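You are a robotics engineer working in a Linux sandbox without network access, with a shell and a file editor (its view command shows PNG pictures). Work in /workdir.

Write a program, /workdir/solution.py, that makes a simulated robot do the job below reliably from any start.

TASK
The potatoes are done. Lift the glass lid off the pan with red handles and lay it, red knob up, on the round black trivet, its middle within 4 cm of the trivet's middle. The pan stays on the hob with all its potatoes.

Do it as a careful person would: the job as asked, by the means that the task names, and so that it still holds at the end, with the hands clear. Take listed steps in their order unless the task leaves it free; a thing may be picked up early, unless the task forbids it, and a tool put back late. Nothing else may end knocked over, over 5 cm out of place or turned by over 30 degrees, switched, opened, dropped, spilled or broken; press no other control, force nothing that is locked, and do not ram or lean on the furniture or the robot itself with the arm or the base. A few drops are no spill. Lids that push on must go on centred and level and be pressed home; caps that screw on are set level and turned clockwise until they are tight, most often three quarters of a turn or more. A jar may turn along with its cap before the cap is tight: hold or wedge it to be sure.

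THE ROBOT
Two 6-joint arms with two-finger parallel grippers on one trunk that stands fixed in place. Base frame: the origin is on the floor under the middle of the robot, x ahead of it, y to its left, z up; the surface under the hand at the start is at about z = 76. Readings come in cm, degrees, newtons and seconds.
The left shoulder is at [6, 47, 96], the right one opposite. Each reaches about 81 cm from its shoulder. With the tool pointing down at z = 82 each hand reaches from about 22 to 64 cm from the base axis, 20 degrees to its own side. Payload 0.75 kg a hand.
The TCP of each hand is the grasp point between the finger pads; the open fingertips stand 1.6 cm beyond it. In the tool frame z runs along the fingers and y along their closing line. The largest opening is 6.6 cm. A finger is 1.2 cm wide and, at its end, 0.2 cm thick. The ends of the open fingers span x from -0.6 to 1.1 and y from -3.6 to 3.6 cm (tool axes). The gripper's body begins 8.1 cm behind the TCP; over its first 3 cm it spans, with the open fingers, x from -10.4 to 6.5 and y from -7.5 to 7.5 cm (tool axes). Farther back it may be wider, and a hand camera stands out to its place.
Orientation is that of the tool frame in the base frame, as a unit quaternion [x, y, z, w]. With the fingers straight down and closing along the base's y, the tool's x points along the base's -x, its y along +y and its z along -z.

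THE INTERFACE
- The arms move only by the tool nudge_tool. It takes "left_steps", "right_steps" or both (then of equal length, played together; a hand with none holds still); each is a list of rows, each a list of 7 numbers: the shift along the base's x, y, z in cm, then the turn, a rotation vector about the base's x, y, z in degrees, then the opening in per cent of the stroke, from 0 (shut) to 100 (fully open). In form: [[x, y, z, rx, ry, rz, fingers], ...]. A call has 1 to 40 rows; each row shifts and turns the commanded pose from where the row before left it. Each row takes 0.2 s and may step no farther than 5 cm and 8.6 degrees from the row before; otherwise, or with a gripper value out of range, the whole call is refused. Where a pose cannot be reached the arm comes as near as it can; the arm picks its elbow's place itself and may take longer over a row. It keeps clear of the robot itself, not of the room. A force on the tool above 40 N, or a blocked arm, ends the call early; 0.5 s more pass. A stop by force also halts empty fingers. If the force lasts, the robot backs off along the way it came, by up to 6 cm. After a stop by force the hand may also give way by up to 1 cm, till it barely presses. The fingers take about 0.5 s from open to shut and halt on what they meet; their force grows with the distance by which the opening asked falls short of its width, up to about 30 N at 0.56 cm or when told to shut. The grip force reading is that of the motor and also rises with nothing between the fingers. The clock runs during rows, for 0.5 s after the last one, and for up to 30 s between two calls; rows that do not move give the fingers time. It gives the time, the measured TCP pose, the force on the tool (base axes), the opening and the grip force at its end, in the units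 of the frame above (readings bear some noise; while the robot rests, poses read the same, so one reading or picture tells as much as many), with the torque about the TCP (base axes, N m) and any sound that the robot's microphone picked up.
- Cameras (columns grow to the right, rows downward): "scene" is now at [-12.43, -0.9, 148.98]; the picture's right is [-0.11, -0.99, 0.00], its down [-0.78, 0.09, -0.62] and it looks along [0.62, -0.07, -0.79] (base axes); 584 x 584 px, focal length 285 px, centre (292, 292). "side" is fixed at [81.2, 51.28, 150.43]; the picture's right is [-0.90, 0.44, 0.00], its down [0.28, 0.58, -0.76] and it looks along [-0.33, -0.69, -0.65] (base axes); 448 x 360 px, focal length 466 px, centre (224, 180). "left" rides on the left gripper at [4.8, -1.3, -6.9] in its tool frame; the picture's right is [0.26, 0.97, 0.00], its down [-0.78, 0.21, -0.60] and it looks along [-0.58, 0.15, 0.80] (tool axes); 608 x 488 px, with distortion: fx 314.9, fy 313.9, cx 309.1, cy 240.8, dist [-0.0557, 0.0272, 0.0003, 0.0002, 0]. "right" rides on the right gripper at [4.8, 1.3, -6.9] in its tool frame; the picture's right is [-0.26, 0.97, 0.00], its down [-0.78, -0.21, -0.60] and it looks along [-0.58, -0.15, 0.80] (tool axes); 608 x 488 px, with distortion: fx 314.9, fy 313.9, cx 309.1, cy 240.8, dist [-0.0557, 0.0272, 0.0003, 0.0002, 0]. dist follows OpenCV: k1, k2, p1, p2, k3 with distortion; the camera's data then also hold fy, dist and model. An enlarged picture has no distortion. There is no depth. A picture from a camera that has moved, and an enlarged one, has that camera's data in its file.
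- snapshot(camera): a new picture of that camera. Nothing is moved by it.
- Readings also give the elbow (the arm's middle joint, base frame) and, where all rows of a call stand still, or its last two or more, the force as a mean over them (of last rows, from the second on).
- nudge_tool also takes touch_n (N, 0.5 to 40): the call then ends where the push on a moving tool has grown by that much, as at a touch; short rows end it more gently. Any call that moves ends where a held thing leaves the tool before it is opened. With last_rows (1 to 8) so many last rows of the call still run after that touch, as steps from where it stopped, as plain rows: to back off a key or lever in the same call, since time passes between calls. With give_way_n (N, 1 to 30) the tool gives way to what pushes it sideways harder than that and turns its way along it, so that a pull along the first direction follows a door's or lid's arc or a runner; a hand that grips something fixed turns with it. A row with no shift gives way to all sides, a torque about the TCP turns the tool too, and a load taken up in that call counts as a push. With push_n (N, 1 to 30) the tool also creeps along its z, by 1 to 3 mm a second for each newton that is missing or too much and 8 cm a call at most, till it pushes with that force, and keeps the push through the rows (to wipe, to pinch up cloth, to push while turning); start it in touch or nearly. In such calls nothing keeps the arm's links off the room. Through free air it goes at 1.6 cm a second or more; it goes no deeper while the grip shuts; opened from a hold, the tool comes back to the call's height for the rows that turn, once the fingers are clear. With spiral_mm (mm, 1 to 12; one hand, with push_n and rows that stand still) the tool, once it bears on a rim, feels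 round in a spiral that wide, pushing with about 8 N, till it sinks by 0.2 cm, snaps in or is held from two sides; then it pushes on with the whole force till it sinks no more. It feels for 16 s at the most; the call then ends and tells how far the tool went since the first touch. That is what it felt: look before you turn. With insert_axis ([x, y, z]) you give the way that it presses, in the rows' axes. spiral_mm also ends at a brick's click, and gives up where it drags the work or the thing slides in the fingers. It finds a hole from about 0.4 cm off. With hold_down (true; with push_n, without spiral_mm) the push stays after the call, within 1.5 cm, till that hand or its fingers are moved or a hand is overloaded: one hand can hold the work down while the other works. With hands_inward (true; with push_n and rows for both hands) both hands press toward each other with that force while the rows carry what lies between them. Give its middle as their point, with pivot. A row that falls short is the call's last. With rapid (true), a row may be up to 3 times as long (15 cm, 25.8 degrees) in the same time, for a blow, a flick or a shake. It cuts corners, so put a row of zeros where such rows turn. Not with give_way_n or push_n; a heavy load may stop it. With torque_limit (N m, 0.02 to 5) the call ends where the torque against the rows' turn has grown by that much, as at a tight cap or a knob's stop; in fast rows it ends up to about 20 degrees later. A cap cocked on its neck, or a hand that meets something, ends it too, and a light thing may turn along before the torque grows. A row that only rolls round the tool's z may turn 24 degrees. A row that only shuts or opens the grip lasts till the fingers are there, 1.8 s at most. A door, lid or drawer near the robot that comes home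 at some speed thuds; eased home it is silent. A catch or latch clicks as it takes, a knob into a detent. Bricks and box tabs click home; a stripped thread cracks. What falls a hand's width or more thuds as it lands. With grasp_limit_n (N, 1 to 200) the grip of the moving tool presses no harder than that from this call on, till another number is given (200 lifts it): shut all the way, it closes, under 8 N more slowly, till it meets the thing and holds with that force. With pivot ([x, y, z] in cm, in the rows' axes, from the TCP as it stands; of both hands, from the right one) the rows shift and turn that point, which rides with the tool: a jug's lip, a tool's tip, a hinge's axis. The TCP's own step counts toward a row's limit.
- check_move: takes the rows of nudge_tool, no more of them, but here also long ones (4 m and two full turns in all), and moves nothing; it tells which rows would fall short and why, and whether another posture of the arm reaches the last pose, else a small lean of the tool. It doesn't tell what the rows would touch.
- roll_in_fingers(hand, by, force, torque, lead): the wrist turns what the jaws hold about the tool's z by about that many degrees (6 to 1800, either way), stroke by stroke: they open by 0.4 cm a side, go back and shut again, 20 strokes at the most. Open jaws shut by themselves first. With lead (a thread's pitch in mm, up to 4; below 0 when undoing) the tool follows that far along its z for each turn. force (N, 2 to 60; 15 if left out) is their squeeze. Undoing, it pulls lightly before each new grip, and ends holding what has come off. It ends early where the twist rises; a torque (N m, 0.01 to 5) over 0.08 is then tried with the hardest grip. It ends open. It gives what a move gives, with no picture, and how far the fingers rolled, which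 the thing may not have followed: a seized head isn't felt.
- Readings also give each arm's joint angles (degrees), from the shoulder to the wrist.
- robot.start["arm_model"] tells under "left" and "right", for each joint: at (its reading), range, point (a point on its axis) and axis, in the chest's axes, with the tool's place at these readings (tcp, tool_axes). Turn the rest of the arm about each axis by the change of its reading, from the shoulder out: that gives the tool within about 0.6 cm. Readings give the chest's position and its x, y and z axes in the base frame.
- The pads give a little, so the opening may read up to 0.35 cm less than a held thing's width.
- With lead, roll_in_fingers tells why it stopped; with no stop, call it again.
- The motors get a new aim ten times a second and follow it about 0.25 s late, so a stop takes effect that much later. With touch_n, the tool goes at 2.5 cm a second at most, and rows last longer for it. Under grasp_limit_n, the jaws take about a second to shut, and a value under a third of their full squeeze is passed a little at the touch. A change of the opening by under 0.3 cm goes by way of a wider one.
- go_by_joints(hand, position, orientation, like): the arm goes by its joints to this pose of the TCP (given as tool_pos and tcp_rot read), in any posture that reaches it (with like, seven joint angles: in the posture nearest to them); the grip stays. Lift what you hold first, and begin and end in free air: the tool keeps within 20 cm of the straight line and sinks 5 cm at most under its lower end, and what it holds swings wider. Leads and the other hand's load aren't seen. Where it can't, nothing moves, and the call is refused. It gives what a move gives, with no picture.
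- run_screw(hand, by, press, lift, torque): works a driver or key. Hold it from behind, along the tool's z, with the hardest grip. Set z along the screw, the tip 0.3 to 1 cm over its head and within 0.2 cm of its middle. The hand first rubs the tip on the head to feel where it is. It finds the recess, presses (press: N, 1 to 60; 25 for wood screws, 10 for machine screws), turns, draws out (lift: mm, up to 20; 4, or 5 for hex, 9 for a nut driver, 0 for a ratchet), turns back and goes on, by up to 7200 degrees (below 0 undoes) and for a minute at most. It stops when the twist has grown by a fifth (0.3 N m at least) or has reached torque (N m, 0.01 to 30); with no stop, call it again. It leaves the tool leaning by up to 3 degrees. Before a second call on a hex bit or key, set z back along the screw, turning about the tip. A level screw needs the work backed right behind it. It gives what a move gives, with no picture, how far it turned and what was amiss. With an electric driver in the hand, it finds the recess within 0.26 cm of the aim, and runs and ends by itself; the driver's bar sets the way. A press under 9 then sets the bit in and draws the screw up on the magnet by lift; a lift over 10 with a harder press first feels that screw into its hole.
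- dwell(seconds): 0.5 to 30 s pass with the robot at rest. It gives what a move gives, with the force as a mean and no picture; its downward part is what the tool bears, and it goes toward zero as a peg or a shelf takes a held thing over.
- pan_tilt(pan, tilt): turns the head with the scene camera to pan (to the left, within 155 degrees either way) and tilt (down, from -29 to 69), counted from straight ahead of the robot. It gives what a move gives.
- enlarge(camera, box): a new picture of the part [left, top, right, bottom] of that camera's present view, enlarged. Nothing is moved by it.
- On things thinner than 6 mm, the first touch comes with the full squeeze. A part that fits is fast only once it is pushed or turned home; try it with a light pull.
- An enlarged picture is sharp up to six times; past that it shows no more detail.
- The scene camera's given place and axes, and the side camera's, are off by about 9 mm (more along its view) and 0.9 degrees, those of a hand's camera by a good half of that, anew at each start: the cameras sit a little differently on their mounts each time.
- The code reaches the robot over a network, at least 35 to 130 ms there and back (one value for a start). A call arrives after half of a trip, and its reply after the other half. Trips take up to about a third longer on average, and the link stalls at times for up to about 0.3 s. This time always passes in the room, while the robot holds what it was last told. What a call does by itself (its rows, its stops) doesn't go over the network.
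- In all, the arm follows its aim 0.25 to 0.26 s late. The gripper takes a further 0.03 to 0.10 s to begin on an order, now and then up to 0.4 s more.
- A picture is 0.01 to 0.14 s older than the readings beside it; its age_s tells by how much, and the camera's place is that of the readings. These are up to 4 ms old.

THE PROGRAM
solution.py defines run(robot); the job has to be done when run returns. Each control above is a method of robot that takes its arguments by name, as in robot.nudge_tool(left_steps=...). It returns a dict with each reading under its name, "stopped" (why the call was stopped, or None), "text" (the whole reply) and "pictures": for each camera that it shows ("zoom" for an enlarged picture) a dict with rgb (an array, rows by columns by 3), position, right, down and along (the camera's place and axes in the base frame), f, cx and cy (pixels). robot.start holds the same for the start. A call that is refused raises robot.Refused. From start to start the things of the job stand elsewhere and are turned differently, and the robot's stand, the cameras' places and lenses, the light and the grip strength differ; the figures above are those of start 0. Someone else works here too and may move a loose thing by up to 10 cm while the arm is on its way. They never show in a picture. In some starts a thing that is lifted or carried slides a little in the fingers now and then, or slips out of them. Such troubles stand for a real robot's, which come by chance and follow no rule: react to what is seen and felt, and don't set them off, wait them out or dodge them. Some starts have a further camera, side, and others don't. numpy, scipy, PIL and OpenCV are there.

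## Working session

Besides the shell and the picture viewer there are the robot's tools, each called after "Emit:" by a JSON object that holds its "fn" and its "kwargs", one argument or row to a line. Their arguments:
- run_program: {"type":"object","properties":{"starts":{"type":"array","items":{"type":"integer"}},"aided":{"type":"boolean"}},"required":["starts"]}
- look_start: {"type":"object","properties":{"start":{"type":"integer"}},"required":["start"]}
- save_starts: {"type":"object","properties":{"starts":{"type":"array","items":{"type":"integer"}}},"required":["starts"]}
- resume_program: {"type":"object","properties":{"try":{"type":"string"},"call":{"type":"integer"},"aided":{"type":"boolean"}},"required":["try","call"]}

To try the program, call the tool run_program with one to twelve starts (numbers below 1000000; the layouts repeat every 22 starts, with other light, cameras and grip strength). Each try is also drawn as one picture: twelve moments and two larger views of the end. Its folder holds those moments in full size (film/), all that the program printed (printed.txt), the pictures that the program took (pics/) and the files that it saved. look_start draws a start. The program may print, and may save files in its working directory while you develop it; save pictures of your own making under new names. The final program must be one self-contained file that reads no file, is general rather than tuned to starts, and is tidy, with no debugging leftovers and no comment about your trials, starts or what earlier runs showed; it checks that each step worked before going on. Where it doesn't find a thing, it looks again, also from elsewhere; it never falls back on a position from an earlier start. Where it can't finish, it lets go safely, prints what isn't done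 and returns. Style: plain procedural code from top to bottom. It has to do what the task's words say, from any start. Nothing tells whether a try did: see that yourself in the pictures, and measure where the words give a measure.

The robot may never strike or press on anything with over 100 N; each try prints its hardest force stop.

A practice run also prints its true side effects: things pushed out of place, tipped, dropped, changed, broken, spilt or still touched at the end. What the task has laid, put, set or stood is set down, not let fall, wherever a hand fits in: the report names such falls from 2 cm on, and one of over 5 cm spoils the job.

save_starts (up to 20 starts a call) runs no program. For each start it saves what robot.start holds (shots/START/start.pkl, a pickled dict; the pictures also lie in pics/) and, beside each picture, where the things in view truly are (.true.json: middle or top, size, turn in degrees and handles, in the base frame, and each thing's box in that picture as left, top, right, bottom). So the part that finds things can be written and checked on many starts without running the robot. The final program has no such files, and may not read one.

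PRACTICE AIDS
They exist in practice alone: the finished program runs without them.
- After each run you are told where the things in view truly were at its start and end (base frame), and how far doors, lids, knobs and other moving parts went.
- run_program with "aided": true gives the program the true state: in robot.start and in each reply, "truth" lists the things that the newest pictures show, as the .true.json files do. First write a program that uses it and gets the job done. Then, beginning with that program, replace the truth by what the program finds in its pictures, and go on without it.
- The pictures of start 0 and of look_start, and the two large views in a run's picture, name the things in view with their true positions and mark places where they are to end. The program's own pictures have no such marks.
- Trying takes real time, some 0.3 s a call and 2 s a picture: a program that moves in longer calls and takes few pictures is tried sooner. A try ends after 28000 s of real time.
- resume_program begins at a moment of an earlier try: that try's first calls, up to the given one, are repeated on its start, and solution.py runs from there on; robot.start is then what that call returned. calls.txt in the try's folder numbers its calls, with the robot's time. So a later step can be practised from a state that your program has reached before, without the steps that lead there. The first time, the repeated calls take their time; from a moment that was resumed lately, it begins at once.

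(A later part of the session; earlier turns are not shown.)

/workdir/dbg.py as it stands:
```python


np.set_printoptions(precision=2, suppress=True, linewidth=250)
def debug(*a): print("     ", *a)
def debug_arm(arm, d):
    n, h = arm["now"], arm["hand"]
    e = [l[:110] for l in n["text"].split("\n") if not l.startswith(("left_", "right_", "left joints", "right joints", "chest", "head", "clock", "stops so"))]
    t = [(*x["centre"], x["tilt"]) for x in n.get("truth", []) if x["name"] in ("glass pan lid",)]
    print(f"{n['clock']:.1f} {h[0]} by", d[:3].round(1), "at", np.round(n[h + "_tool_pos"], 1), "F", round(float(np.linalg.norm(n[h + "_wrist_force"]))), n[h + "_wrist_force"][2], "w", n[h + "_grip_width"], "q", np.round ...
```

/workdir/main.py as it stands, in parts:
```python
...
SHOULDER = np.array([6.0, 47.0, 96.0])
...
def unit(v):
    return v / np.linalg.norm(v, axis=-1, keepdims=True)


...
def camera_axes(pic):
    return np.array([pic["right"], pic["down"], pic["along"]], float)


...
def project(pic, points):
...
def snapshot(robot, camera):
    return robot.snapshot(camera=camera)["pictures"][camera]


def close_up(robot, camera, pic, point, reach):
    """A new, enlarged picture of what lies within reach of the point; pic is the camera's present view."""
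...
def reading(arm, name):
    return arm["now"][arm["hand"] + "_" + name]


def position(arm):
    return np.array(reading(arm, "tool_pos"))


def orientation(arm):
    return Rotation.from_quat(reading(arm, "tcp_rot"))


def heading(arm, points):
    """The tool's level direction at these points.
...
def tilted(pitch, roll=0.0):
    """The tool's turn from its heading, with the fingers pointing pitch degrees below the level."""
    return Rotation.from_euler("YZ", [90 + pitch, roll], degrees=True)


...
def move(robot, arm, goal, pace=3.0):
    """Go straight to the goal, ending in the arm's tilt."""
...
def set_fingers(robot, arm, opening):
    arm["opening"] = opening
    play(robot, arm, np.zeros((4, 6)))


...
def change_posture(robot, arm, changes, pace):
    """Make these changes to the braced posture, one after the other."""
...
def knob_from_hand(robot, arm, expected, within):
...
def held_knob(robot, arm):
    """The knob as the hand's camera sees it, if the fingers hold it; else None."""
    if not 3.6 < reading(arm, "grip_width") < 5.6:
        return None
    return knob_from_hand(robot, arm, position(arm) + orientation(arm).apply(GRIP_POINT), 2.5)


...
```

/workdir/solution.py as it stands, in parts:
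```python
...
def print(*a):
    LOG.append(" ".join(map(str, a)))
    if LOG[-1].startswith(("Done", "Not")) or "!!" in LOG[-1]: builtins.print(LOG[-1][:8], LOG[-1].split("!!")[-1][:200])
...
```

```bash
cd /workdir; cat runs/017_start0/log.txt | cut -c1-330 | head -50; echo; grep -v "knob fits" runs/017_start4/log.txt | sed -n '/pitch/,$p' | cut -c1-330
```

```text
4.2 l by [-6.1 40.7  6.1] at [ 31.9  57.8 106.5] F 15 -9.3 w 6.6 q [-23 -14 104   1  91 -72] (69.7, -9.7, 93.0, 0)  
8.4 r by [ -6.2 -41.1   8.3] at [ 32.  -57.6 106.5] F 14 -8.2 w 6.61 q [-23 -14 104   1  91 -72] (69.7, -9.7, 93.0, 0)  
      knob fits [(array([-10.23,   0.99, 151.82]), array([ 0.04, -0.01,  1.  ]), 0.0), (array([ 68.99, -10.84,  95.18]), array([0.03, 0.01, 1.  ]), np.float64(1.0)), (array([ 68.83, -10.82,  95.29]), array([0.03, 0.01, 1.  ]), np.float64(1.0))]
      trivet [28.46 -0.59 77.4 ] 0.81 0.89
      trivet [28.52 -0.68 77.4 ] 0.85 0.91
      laid? [ 68.99 -10.84  95.18] [ 59.37 -12.69   5.2 ] [0.03 0.01 1.  ]
      deck 16.899999999999984 hob 17.88101337981517
15.3 r by [26.5 37.5 -4.3] at [ 58.3 -20.6 101.7] F 16 1.4 w 6.61 q [  16   20   96   91   35 -106] (69.7, -9.7, 93.0, 0)  
      calibration [184.9  229.13 397.15 179.07] [0.32 0.69 0.46] [-0.07 -0.3   0.06  0.27]
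      knob fits [(array([70.77, -9.78, 95.88]), array([ 0.08, -0.01,  1.  ]), np.float64(0.96)), (array([70.81, -9.75, 95.87]), array([ 0.08, -0.01,  1.  ]), np.float64(0.96))]
      in tool [-0.32 -3.43 17.15] [-0.94 -0.06 -0.32]
      pitch 20 stretch (np.float64(46.56981895263318), np.float64(68.62983124331306))
19.1 r by [ 6.6  5.9 -2. ] at [ 65.  -14.7  99.6] F 18 2.2 w 6.61 q [ 23  34  78  92  21 -97] (69.7, -9.7, 93.0, 0)  
      knob fits [(array([70.35, -9.96, 95.91]), array([ 0.07, -0.02,  1.  ]), np.float64(0.96)), (array([70.41, -9.92, 95.92]), array([ 0.04, -0.04,  1.  ]), np.float64(0.96))]
      in tool [ 1.05 -0.43  8.01] [-0.95 -0.02 -0.3 ]
      pitch 20 stretch (np.float64(39.986368185610466), np.float64(60.122295657516176))
21.2 r by [ 2.1  1.9 -1.4] at [ 67.1 -12.9  98.1] F 19 3.8 w 6.61 q [ 24  40  70  86  18 -88] (69.7, -9.7, 93.0, 0)  
      knob fits [(array([70.38, -9.93, 95.95]), array([ 0.05, -0.04,  1.  ]), np.float64(0.94)), (array([70.38, -9.93, 95.95]), array([ 0.05, -0.04,  1.  ]), np.float64(0.94))]
      in tool [ 0.48 -0.15  4.88] [-0.94  0.01 -0.34]
      pitch 20 stretch (np.float64(34.167137885171485), np.float64(51.63171906252425))
23.4 r by [ 1.8  1.6 -1. ] at [ 68.9 -11.3  97.1] F 16 7.1 w 6.61 q [ 26  45  62  78  15 -79] (69.7, -9.7, 93.0, 0)  
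      knob fits [(array([70.34, -9.98, 96.  ]), array([ 0.02, -0.06,  1.  ]), np.float64(0.92)), (array([70.34, -9.98, 96.01]), array([ 0.02, -0.06,  1.  ]), np.float64(0.92))]
      in tool [0.33 0.   2.18] [-0.93  0.   -0.36]
      pitch 20 stretch (np.float64(29.235213560194726), np.float64(44.046126216699506))
25.8 r by [ 1.3  1.2 -0.8] at [ 70.2 -10.   96.1] F 19 6.6 w 6.61 q [ 26  50  55  67  14 -68] (69.7, -9.7, 93.0, 0)  
      knob fits [(array([ 70.24, -10.07,  96.08]), array([-0.01, -0.07,  1.  ]), np.float64(0.88)), (array([ 70.24, -10.07,  96.08]), array([-0.01, -0.07,  1.  ]), np.float64(0.88))]
      in tool [ 0.04 -0.06  0.01] [-0.92  0.01 -0.39]
27.9 r by [0. 0. 0.] at [ 70.2 -10.   96.2] F 15 6.2 w 4.8 q [ 26  50  55  66  14 -66] (69.7, -9.6, 93.0, 0)  
      knob fits [(array([ 70.23, -10.02,  96.08]), array([-0.02, -0.07,  1.  ]), np.float64(0.83)), (array([ 70.22, -10.03,  96.08]), array([-0.02, -0.07,  1.  ]), np.float64(0.84))]
      in tool [ 0.08 -0.03 -0.01] [-0.92  0.02 -0.4 ]
      spot offset [2.1 0.  0. ] room 1.169400388495248
29.2 r by [0. 0. 0.] at [ 70.2 -10.   96.2] F 9 -5.9 w 4.8 q [ 26  50  55  66  14 -67] (69.7, -9.6, 93.0, 0)  
32.6 r by [0.6 0.3 6.3] at [ 71.   -9.7 101.2] F 19 -8.7 w 4.8 q [ 26  50  44  36  22 -36] (70.5, -9.5, 98.1, 1)  
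      posture [26.49 29.09 33.17 13.62] off [ 0.02  0.08 -1.23  0.07]
      knob fits [(array([ 70.94,  -9.75, 101.17]), array([-0.02, -0.07,  1.  ]), np.float64(0.84)), (array([ 70.94,  -9.75, 101.17]), array([-0.02, -0.07,  1.  ]), np.float64(0.84))]
      in tool [ 0.1  -0.   -0.02] [-0.91  0.02 -0.42]
38.4 r by [-29.   -0.3  -1.1] at [ 48.3  -5.  101.9] F 22 -3.9 w 0.0 q [ 26  50  44  69  89 -89] (46.6, -2.6, 84.2, 26) !! ['stopped in row 24 (right hand): the held thing left the tool; the commanded pose is now the measured one']
      posture [26.5  29.04 32.34 90.48] off [ 0.02  0.13 -0.4  24.19]
40.6 r by [0. 0. 0.] at [ 48.3  -5.  101.9] F 2 0.2 w 6.57 q [ 26  50  44  69  89 -89] (46.6, -2.6, 84.2, 26)  
47.1 r by [0. 0. 7.] at [ 48.9  -4.7 107.8] F 21 0.0 w 6.57 q [ 34  18  86  72  34 -80] (46.6, -2.6, 84.2, 26)  
48.7 r by [-1.8 -4.7  2. ] at [ 47.1  -9.2 110.2] F 18 -0.3 w 6.57 q [ 29  11  93  76  42 -85] (46.6, -2.6, 84.2, 26)  
53.5 r by [-15.1 -48.8  -4.2] at [ 31.5 -58.1 107.8] F 9 -6.6 w 6.57 q [-25 -15 103   2  92 -75] (46.6, -2.6, 84.2, 26)  
      knob fits [(array([ 35.12, -16.37, 111.31]), array([0.04, 0.09, 1.  ]), np.float64(0.57)), (array([ 35.54, -16.55, 111.03]), array([0.04, 0.04, 1.  ]), np.float64(0.57))]
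      knob fits [(array([43.94, -3.  , 87.13]), array([-0.4 ,  0.15,  0.91]), np.float64(1.0)), (array([43.94, -3.  , 87.13]), array([-0.4 ,  0.15,  0.91]), np.float64(1.0))]
      trivet [27.43 -0.31 77.4 ] 0.75 0.7
      trivet [27.37 -0.4  77.4 ] 0.77 0.75
      laid? [43.94 -3.   87.13] [20.67 -2.81  5.2 ] [-0.4   0.15  0.91]
Not done: the lid does not lie on the trivet.

      pitch 20 stretch (np.float64(39.46891314177967), np.float64(57.28283331473903))
20.4 r by [ 4.7  4.7 -3. ] at [ 68.4 -13.5  99. ] F 18 4.3 w 6.58 q [ 24  41  67  80  17 -90] (74.7, -9.7, 93.0, 0)  
      in tool [ 0.68 -0.42  8.27] [-0.95 -0.   -0.31]
      pitch 20 stretch (np.float64(31.08710514045485), np.float64(44.34776378907406))
23.2 r by [ 2.5  2.  -1.1] at [ 71.  -11.4  97.8] F 20 5.7 w 6.58 q [ 25  49  54  61  16 -69] (74.7, -9.7, 93.0, 0)  
      in tool [ 0.45 -0.03  4.75] [-0.94 -0.   -0.33]
      pitch 20 stretch (np.float64(23.44473889381658), np.float64(31.579236346014415))
26.1 r by [ 1.8  1.5 -0.9] at [ 72.8 -10.   96.8] F 25 5.1 w 6.58 q [ 26  56  42  42  17 -50] (74.7, -9.7, 93.0, 0)  
      in tool [0.03 0.16 2.09] [-0.94 -0.   -0.35]
      pitch 20 stretch (np.float64(14.701600840208732), np.float64(15.906807345130762))
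30.5 r by [ 1.3  1.2 -0.5] at [74.1 -8.8 96.3] F 29 2.6 w 6.58 q [ 27  64  26  27  22 -33] (74.7, -9.7, 93.0, 0)  
      in tool [ 0.11 -0.04  0.22] [-0.93 -0.   -0.37]
32.4 r by [0. 0. 0.] at [74.2 -8.6 96.3] F 21 2.6 w 4.93 q [ 27  65  25  27  22 -33] (74.8, -9.5, 93.0, 0)  
      in tool [ 0.12 -0.03  0.22] [-0.93  0.   -0.38]
      spot offset [0. 0. 0.] room 1.313886181172201
33.8 r by [0. 0. 0.] at [74.2 -8.6 96.3] F 29 -3.3 w 4.93 q [ 27  65  26  27  22 -33] (74.8, -9.6, 93.0, 0)  
37.2 r by [-0.6 -0.3  5.4] at [ 73.6  -8.9 102. ] F 20 -3.4 w 4.92 q [ 27  64  17  19  31 -24] (74.0, -9.8, 98.7, 1)  
      posture [26.87 16.02  7.29 10.51] off [ 0.01 -1.9  -2.73 -0.15]
      in tool [0.11 0.01 0.21] [-0.92  0.01 -0.4 ]
44.9 r by [-29.7   0.2  -1.2] at [ 44.1  -8.7 101.5] F 12 -5.9 w 4.92 q [ 27  64  17  71 116 -93] (44.4, -9.7, 99.2, 4)  
      posture [ 26.86  15.15   6.04 114.91] off [ 0.01 -1.03 -1.48  0.1 ]
      in tool [ 0.14 -0.01  0.13] [-0.92 -0.   -0.39]
48.1 r by [ 0.5  0.3 -4.2] at [44.4 -8.6 96.4] F 32 -7.4 w 4.92 q [  27   65   24   68  114 -102] (44.9, -9.4, 94.2, 5)  
      posture [ 26.86  13.72  13.46 115.49] off [ 0.01  0.4  -0.84 -0.47]
49.5 r by [-3.3 -1.7 13.2] at [44.4 -8.6 96.8] F 5 -1.9 w 4.92 q [  27   65   24   68  114 -100] (44.9, -9.4, 94.6, 4) !! ['stopped in row 5 (right hand): the force on the tool passed its limit at 40 N (the readings are from after the']
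      posture [ 26.87  14.15  13.21 115.42] off [ 0.01  9.97 -6.59 -0.4 ]
51.0 r by [0. 0. 0.] at [44.4 -8.6 96.9] F 2 2.1 w 6.58 q [  27   65   24   68  114 -100] (43.6, -9.2, 83.9, 13)  
59.6 r by [0. 0. 7.] at [ 44.7  -8.6 100.1] F 20 -3.3 w 6.58 q [  25   29   84   74   70 -110] (43.6, -9.2, 83.9, 13)  
63.1 r by [0. 0. 7.] at [ 44.7  -8.5 102.9] F 18 -2.5 w 6.58 q [  31   14  101   84   43 -108] (43.6, -9.2, 83.9, 13)  
64.7 r by [-1.2 -4.9  2. ] at [ 43.7 -13.2 105.3] F 17 -2.4 w 6.58 q [  24    8  107   85   51 -111] (43.6, -9.2, 83.9, 13)  
69.4 r by [-11.7 -44.8   0.7] at [ 31.5 -58.  107.5] F 15 -8.5 w 6.58 q [-24 -16 104   2  92 -75] (43.6, -9.2, 83.9, 13)  
      trivet [ 32.5  -10.28  77.4 ] 0.85 0.84
      trivet [ 32.31 -10.43  77.4 ] 0.89 0.87
      laid? [42.15 -8.92 87.16] [13.83  0.85  5.2 ] [-0.19 -0.01  0.98]
Not done: the lid does not lie on the trivet.
```

View /workdir/runs/017_start0/pics/023_right.png

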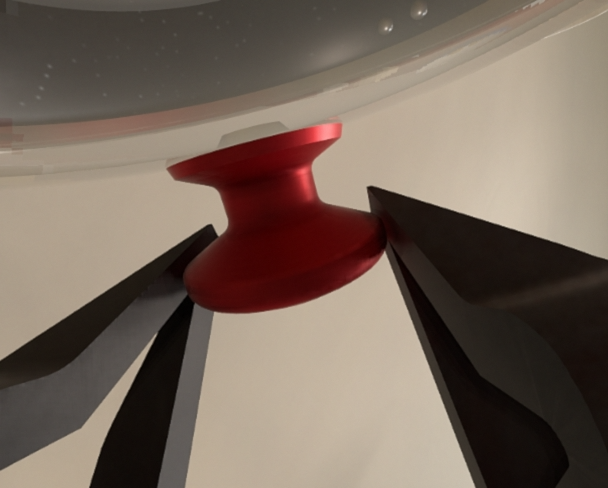

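View /workdir/runs/017_start0/film/07_38s.png

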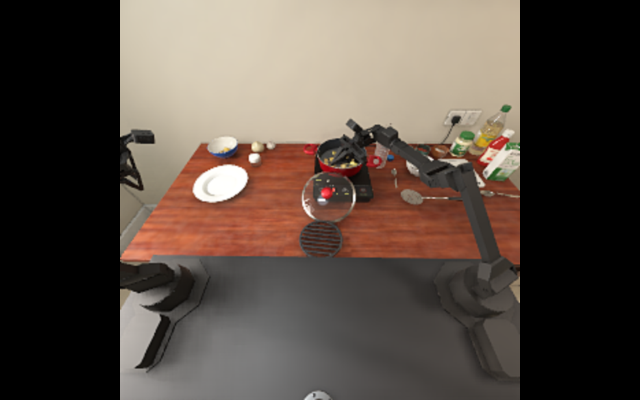

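View /workdir/runs/017_start0/film/06_33s.png

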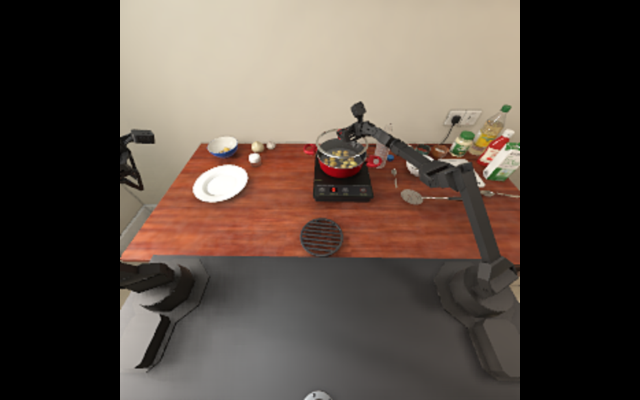

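```bash
cd /workdir; cat > ex.sh <<'X'
# experiment build: main + debug + the experiment's own run()
cat main.py dbg.py > solution.py
cat >> solution.py <<'Y'
def make_arm(robot, hand="right", opening=0, pitch=20, shift=(0.32, 0.69, 0.46)):
    side = 1 if hand == "left" else -1
    arm = {"hand": hand, "side": side, "shoulder": SHOULDER * [1, side, 1], "now": robot.start, "opening": opening, "tilt": tilted(pitch)}
    arm["now"] = robot.dwell(seconds=0.5) if hand + "_tool_pos" not in robot.start else robot.start
    pic = snapshot(robot, hand)
    arm["camera_shift"] = camera_axes(pic) @ orientation(arm).apply(shift)
    return arm
_debug = debug
def debug(*a):
    if a[0] != "knob fits": _debug(*a)
Y
cat $1 >> solution.py
X
cat > e1.py <<'X'
def run(robot):
    arm = make_arm(robot)
    arm["posture"] = np.array([26.51, 29.17, 31.94, 13.69, 2.5])
    for k in range(6):
        ok = change_posture(robot, arm, [[0, 0, 0, 17, 0]], 1.3)
        print(reading(arm, "finger_force"))
        if not held_knob(robot, arm) or not ok: return
    for k in range(3):
        arm["now"] = robot.dwell(seconds=6)
        debug_arm(arm, np.zeros(3))
        if not held_knob(robot, arm): return
X
sh ex.sh e1.py; for r in 012_start0 013_start0 015_start0 016_start0 012_start4 010_start4 010_start0; do echo $r; cat runs/$r/log.txt runs/$r/printed.txt 2>/dev/null | grep -o " w [0-9.]*" | uniq | tr '\n' ' '; echo; done
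```

```text
012_start0

013_start0

015_start0

016_start0

012_start4

010_start4
 w 6.6  w 6.58  w 4.86  w 4.84  w 6.59 
010_start0
 w 6.6  w 6.61  w 4.78  w 6.61 
```

Emit:
{"fn": "resume_program", "kwargs": {
  "try": "017_start0",
  "call": 23,
  "aided": true
}}

```text
start 0: the program ran to its end; ended at 43 s after 8 calls; force stops 0; side effects: pan lid was dropped, not set down; glass pan lid was let fall 12 cm into its place; picture: runs/018_start0/film.png
truly, at the start (base frame, cm): glass pan lid middle [69.7, -9.7, 93.0], turned -90.0 degrees; trivet middle [29.5, -0.1, 76.9], turned -97.0 degrees; hob power key middle [51.3, -19.3, 82.2], slid to -0.0 (shut 0.0, open 0.2); more heat key middle [51.4, -11.0, 82.2], slid to -0.0 (shut 0.0, open 0.2); less heat key middle [51.5, 0.0, 82.2], slid to -0.0 (shut 0.0, open 0.2); induction hob middle [65.0, -9.9, 79.1], turned -90.0 degrees; two-handled pan middle [69.7, -9.7, 86.2], turned -107.0 degrees; teaspoon middle [65.5, -39.0, 76.7], turned -6.0 degrees; clear water bottle middle [77.2, -32.2, 88.1], turned -90.0 degrees
truly, at the end (base frame, cm): glass pan lid middle [47.1, -4.3, 86.0], turned -22.0 degrees; trivet middle [29.5, -0.1, 76.9], turned -97.0 degrees; less heat key middle [51.5, 0.0, 82.2], slid to -0.0 (shut 0.0, open 0.2); more heat key middle [51.4, -11.0, 82.2], slid to -0.0 (shut 0.0, open 0.2); baby potato middle [67.2, -5.7, 84.2], turned -20.0 degrees; hob power key middle [51.3, -19.3, 82.2], slid to -0.0 (shut 0.0, open 0.2); two-handled pan middle [69.7, -9.7, 86.2], turned -107.0 degrees; induction hob middle [65.0, -9.9, 79.1], turned -90.0 degrees; baby potato middle [68.1, -16.3, 84.0], turned -115.0 degrees; serving plate middle [60.0, 52.3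, 77.2], turned -90.0 degrees; clear water bottle middle [77.2, -32.2, 88.1], turned -90.0 degrees
truly, parts that move: hob power key slides from 0 (shut) to 2 (open) mm: -0 at the start, -0 to -0 on the way, -0 at the end; more heat key slides from 0 (shut) to 2 (open) mm: -0 at the start, -0 to -0 on the way, -0 at the end; less heat key slides from 0 (shut) to 2 (open) mm: -0 at the start, -0 to -0 on the way, -0 at the end
34.8 r by [-4.2  3.7 -0.1] at [ 67.   -6.  101.8] F 14 -3.1 w 4.81 q [ 26  50  44  57  34 -60] (66.5, -5.9, 98.6, 0)  
      posture [26.51 29.17 32.64 30.32] off [ 0.    0.   -0.7   0.37]
29.9
      in tool [ 0.11  0.04 -0.02] [-0.91  0.02 -0.41]
37.4 r by [-5.1  2.3 -0.2] at [ 61.8  -3.7 101.8] F 17 -6.9 w 4.71 q [ 26  50  44  65  50 -72] (61.3, -4.1, 98.1, 2)  
      posture [26.49 29.11 32.55 47.92] off [ 0.02  0.06 -0.61 -0.23]
27.2
      in tool [ 0.75 -0.02 -0.37] [-0.9   0.03 -0.43]
40.0 r by [-5.5  0.7 -0.2] at [ 56.4  -3.1 101.7] F 6 -6.3 w 4.71 q [ 26  50  44  68  65 -80] (56.1, -3.5, 97.9, 2)  
      posture [26.49 29.28 32.7  64.46] off [ 0.02 -0.11 -0.76  0.23]
27.1
      in tool [ 0.73 -0.01 -0.34] [-0.89  0.02 -0.45]
43.2 r by [-5.5 -0.9 -0.2] at [ 50.9  -3.9 102.1] F 5 1.0 w 0.0 q [ 26  50  43  70  81 -86] (47.1, -4.3, 86.0, 38) !! ['stopped in row 7 (right hand): the held thing left the tool; the commanded pose is now the measured one']
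      posture [26.49 29.23 32.42 81.8 ] off [ 0.02 -0.06 -0.48 -0.11]
22.7
```

```bash
cd /workdir; cat > e2.py <<'X'
def run(robot):
    eye = np.array(robot.start["pictures"]["scene"]["position"])
    tcp = np.array([27.0, -10, 112])
    v = unit(tcp - eye)
    z = unit(np.array([0, 1.0, 0]) - v[1] * v)
    robot.go_by_joints(hand="left", position=[32, 58, 106], orientation=[0, 1, 0, 0])
    robot.pan_tilt(pan=-10, tilt=45)
    for name, y in (("side", -v), ("top", np.cross(z, v))):
      for sgn in (1, -1):
        R = Rotation.from_matrix(np.c_[np.cross(sgn * y, z), sgn * y, z])
        try:
            r = robot.go_by_joints(hand="right", position=tcp.tolist(), orientation=R.as_quat().tolist())
        except robot.Refused as e:
            print("refused", str(e)[:100]); continue
        arm = {"hand": "right", "now": r, "opening": 100}
        for op in (100, 0):
            robot.nudge_tool(right_steps=[[0, 0, 0, 0, 0, 0, op]] * 4)
            pic = close_up(robot, "scene", snapshot(robot, "scene"), position(arm) - 3 * z, 9)
            img = np.ascontiguousarray(pic["rgb"][..., ::-1])
            g = np.array([[a, 0, b] if name == "side" else [0, a, b] for a in range(-3, 4) for b in range(-8, 4)], float)
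            for p, q in zip(project(pic, position(arm) + orientation(arm).apply(g)), g):
                cv2.circle(img, tuple(np.round(p).astype(int).tolist()), 3 if not q.any() else 1, (0, 0, 255) if q[0] + q[1] > 0 else (0, 255, 0), -1)
            cv2.imwrite(f"finger_{name}_{op}.png", img)
        break
X
sh ex.sh e2.py
```

```text
(no output)
```

Emit:
{"fn": "run_program", "kwargs": {
  "starts": [0],
  "aided": true
}}

```text
start 0: the program ran to its end; ended at 16 s after 16 calls; force stops 0; side effects: none; picture: runs/019_start0/film.png
truly, at the start (base frame, cm): glass pan lid middle [69.7, -9.7, 93.0], turned -90.0 degrees; trivet middle [29.5, -0.1, 76.9], turned -97.0 degrees; hob power key middle [51.3, -19.3, 82.2], slid to -0.0 (shut 0.0, open 0.2); more heat key middle [51.4, -11.0, 82.2], slid to -0.0 (shut 0.0, open 0.2); less heat key middle [51.5, 0.0, 82.2], slid to -0.0 (shut 0.0, open 0.2); induction hob middle [65.0, -9.9, 79.1], turned -90.0 degrees; two-handled pan middle [69.7, -9.7, 86.2], turned -107.0 degrees; teaspoon middle [65.5, -39.0, 76.7], turned -6.0 degrees; clear water bottle middle [77.2, -32.2, 88.1], turned -90.0 degrees
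truly, at the end (base frame, cm): glass pan lid middle [69.7, -9.7, 93.0], turned -90.0 degrees; trivet middle [29.5, -0.1, 76.9], turned -97.0 degrees; more heat key middle [51.4, -11.0, 82.2], slid to -0.0 (shut 0.0, open 0.2); hob power key middle [51.3, -19.3, 82.2], slid to -0.0 (shut 0.0, open 0.2); less heat key middle [51.5, 0.0, 82.2], slid to -0.0 (shut 0.0, open 0.2); serving plate middle [60.0, 52.3, 77.2], turned -90.0 degrees
truly, parts that move: hob power key slides from 0 (shut) to 2 (open) mm: -0 at the start, -0 to -0 on the way, -0 at the end; more heat key slides from 0 (shut) to 2 (open) mm: -0 at the start, -0 to -0 on the way, -0 at the end; less heat key slides from 0 (shut) to 2 (open) mm: -0 at the start, -0 to -0 on the way, -0 at the end
```

```bash
cd /workdir; ls runs/019_start0; python3 -c "
import cv2, numpy as np
ims=[cv2.imread(f'runs/019_start0/finger_{n}_{o}.png') for n in ('side','top') for o in (100,0)]
print([i.shape for i in ims])
ims=[cv2.resize(i,(640,640)) for i in ims]
m=np.vstack([np.hstack(ims[:2]),np.hstack(ims[2:])])
m=(255*(m/255.)**0.65).astype(np.uint8)
cv2.imwrite('m.png',m)"
```

```text
calls.txt
film
film.png
finger_side_0.png
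finger_side_100.png
finger_top_0.png
finger_top_100.png
pics
printed.txt
solution.py
[(584, 584, 3), (584, 584, 3), (584, 584, 3), (584, 584, 3)]
```

View /workdir/m.png

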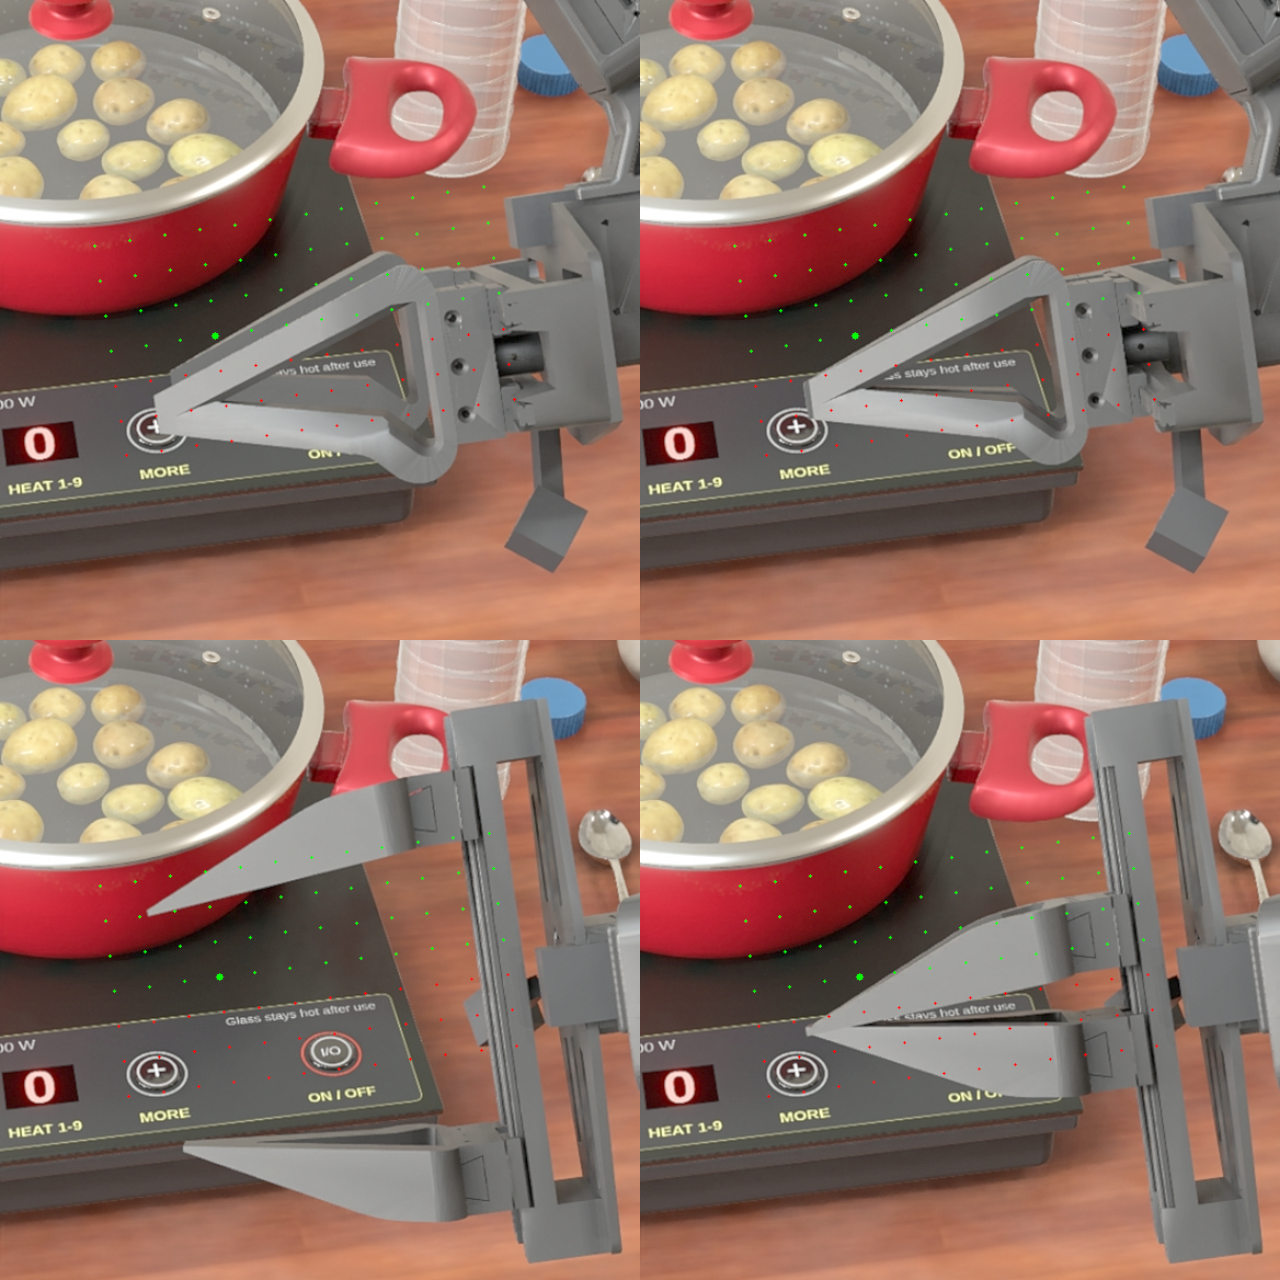

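```bash
cd /workdir; cat > e3.py <<'X'
def servo(robot, arm, head, point, n=2):
    for _ in range(n):
        rotation = heading(arm, head) * arm["tilt"]
        move(robot, arm, head - rotation.apply(point), 0.7)
        knob = knob_from_hand(robot, arm, head, 5)
        if knob: head = knob["head"]
    return head
def run(robot):
    arm = make_arm(robot, opening=100)
    head = np.array([70.3, -10.0, 96.0])
    for point in ([0.2, 0, -1.0], [0.2, 0, -2.0], [0.3, 0, -2.8]):
        head = servo(robot, arm, head, np.array(point), 1)
        set_fingers(robot, arm, 0)
        print(reading(arm, "finger_force"))
        knob_from_hand(robot, arm, head, 5)
        set_fingers(robot, arm, 100)
X
sh ex.sh e3.py
```

```text
(no output)
```

Emit:
{"fn": "resume_program", "kwargs": {
  "try": "017_start0",
  "call": 18,
  "aided": true
}}

```text
start 0: the program ran to its end; ended at 44 s after 16 calls; force stops 0; side effects: none; picture: runs/020_start0/film.png
truly, at the start (base frame, cm): glass pan lid middle [69.7, -9.7, 93.0], turned -90.0 degrees; trivet middle [29.5, -0.1, 76.9], turned -97.0 degrees; hob power key middle [51.3, -19.3, 82.2], slid to -0.0 (shut 0.0, open 0.2); more heat key middle [51.4, -11.0, 82.2], slid to -0.0 (shut 0.0, open 0.2); less heat key middle [51.5, 0.0, 82.2], slid to -0.0 (shut 0.0, open 0.2); induction hob middle [65.0, -9.9, 79.1], turned -90.0 degrees; two-handled pan middle [69.7, -9.7, 86.2], turned -107.0 degrees; teaspoon middle [65.5, -39.0, 76.7], turned -6.0 degrees; clear water bottle middle [77.2, -32.2, 88.1], turned -90.0 degrees
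truly, at the end (base frame, cm): glass pan lid middle [69.9, -9.7, 93.0], turned -90.0 degrees; trivet middle [29.5, -0.1, 76.9], turned -97.0 degrees; two-handled pan middle [69.8, -9.7, 86.2], turned -107.0 degrees; induction hob middle [65.0, -9.9, 79.1], turned -90.0 degrees; more heat key middle [51.4, -11.0, 82.2], slid to -0.0 (shut 0.0, open 0.2); less heat key middle [51.5, 0.0, 82.2], slid to -0.0 (shut 0.0, open 0.2); clear water bottle middle [77.2, -32.2, 88.1], turned -90.0 degrees; hob power key middle [51.3, -19.3, 82.2], slid to -0.0 (shut 0.0, open 0.2); teaspoon middle [65.5, -39.0, 76.7], turned -6.0 degrees; blue bottle cap middle [82.5, -40.0, 76.8], turned -90.0 degrees; serving plate middle [60.0, 52.3, 77.2], turned -90.0 degrees
truly, parts that move: hob power key slides from 0 (shut) to 2 (open) mm: -0 at the start, -0 to -0 on the way, -0 at the end; more heat key slides from 0 (shut) to 2 (open) mm: -0 at the start, -0 to -0 on the way, -0 at the end; less heat key slides from 0 (shut) to 2 (open) mm: -0 at the start, -0 to -0 on the way, -0 at the end
27.6 r by [ 0.8  0.7 -0.3] at [71.1 -9.4 95.8] F 21 6.4 w 6.61 q [ 27  53  50  59  15 -63] (69.7, -9.7, 93.0, 0)  
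      in tool [ 0.11  0.08 -1.17] [-0.92 -0.04 -0.38]
29.6 r by [0. 0. 0.] at [71.1 -9.3 95.8] F 18 5.5 w 4.51 q [ 27  53  49  58  15 -62] (69.8, -9.7, 93.0, 0)  
29.4
      in tool [ 0.13  0.03 -1.2 ] [-0.92 -0.04 -0.38]
31.8 r by [0. 0. 0.] at [71.1 -9.3 95.9] F 15 5.8 w 6.61 q [ 27  53  49  59  15 -62] (69.8, -9.7, 93.0, 0)  
33.2 r by [ 0.6  0.5 -0.3] at [71.7 -8.9 95.6] F 23 5.9 w 6.61 q [ 27  56  45  51  16 -54] (69.8, -9.7, 93.0, 0)  
      in tool [ 0.13  0.06 -2.02] [-0.91 -0.04 -0.41]
35.4 r by [0. 0. 0.] at [71.7 -8.8 95.5] F 6 4.5 w 4.34 q [ 27  56  45  51  16 -55] (69.8, -9.7, 93.0, 0)  
29.9
      in tool [ 0.2   0.08 -2.05] [-0.91 -0.04 -0.41]
37.4 r by [0. 0. 0.] at [71.7 -8.8 95.5] F 7 2.9 w 6.6 q [ 27  56  45  51  15 -55] (69.8, -9.7, 93.0, 0)  
39.0 r by [ 0.6  0.5 -0. ] at [72.3 -8.5 95.5] F 25 5.4 w 6.6 q [ 27  58  41  42  16 -46] (69.8, -9.7, 93.0, 0)  
      in tool [ 0.27  0.04 -2.66] [-0.9  -0.04 -0.43]
41.1 r by [0. 0. 0.] at [72.3 -8.4 95.5] F 12 5.7 w 4.19 q [ 27  58  40  42  16 -45] (69.9, -9.7, 93.0, 0)  
30.0
      in tool [ 0.43  0.09 -2.75] [-0.91 -0.02 -0.42]
43.5 r by [0. 0. 0.] at [72.3 -8.3 95.5] F 4 3.9 w 6.59 q [ 27  58  40  43  16 -46] (69.9, -9.7, 93.0, 0)
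```

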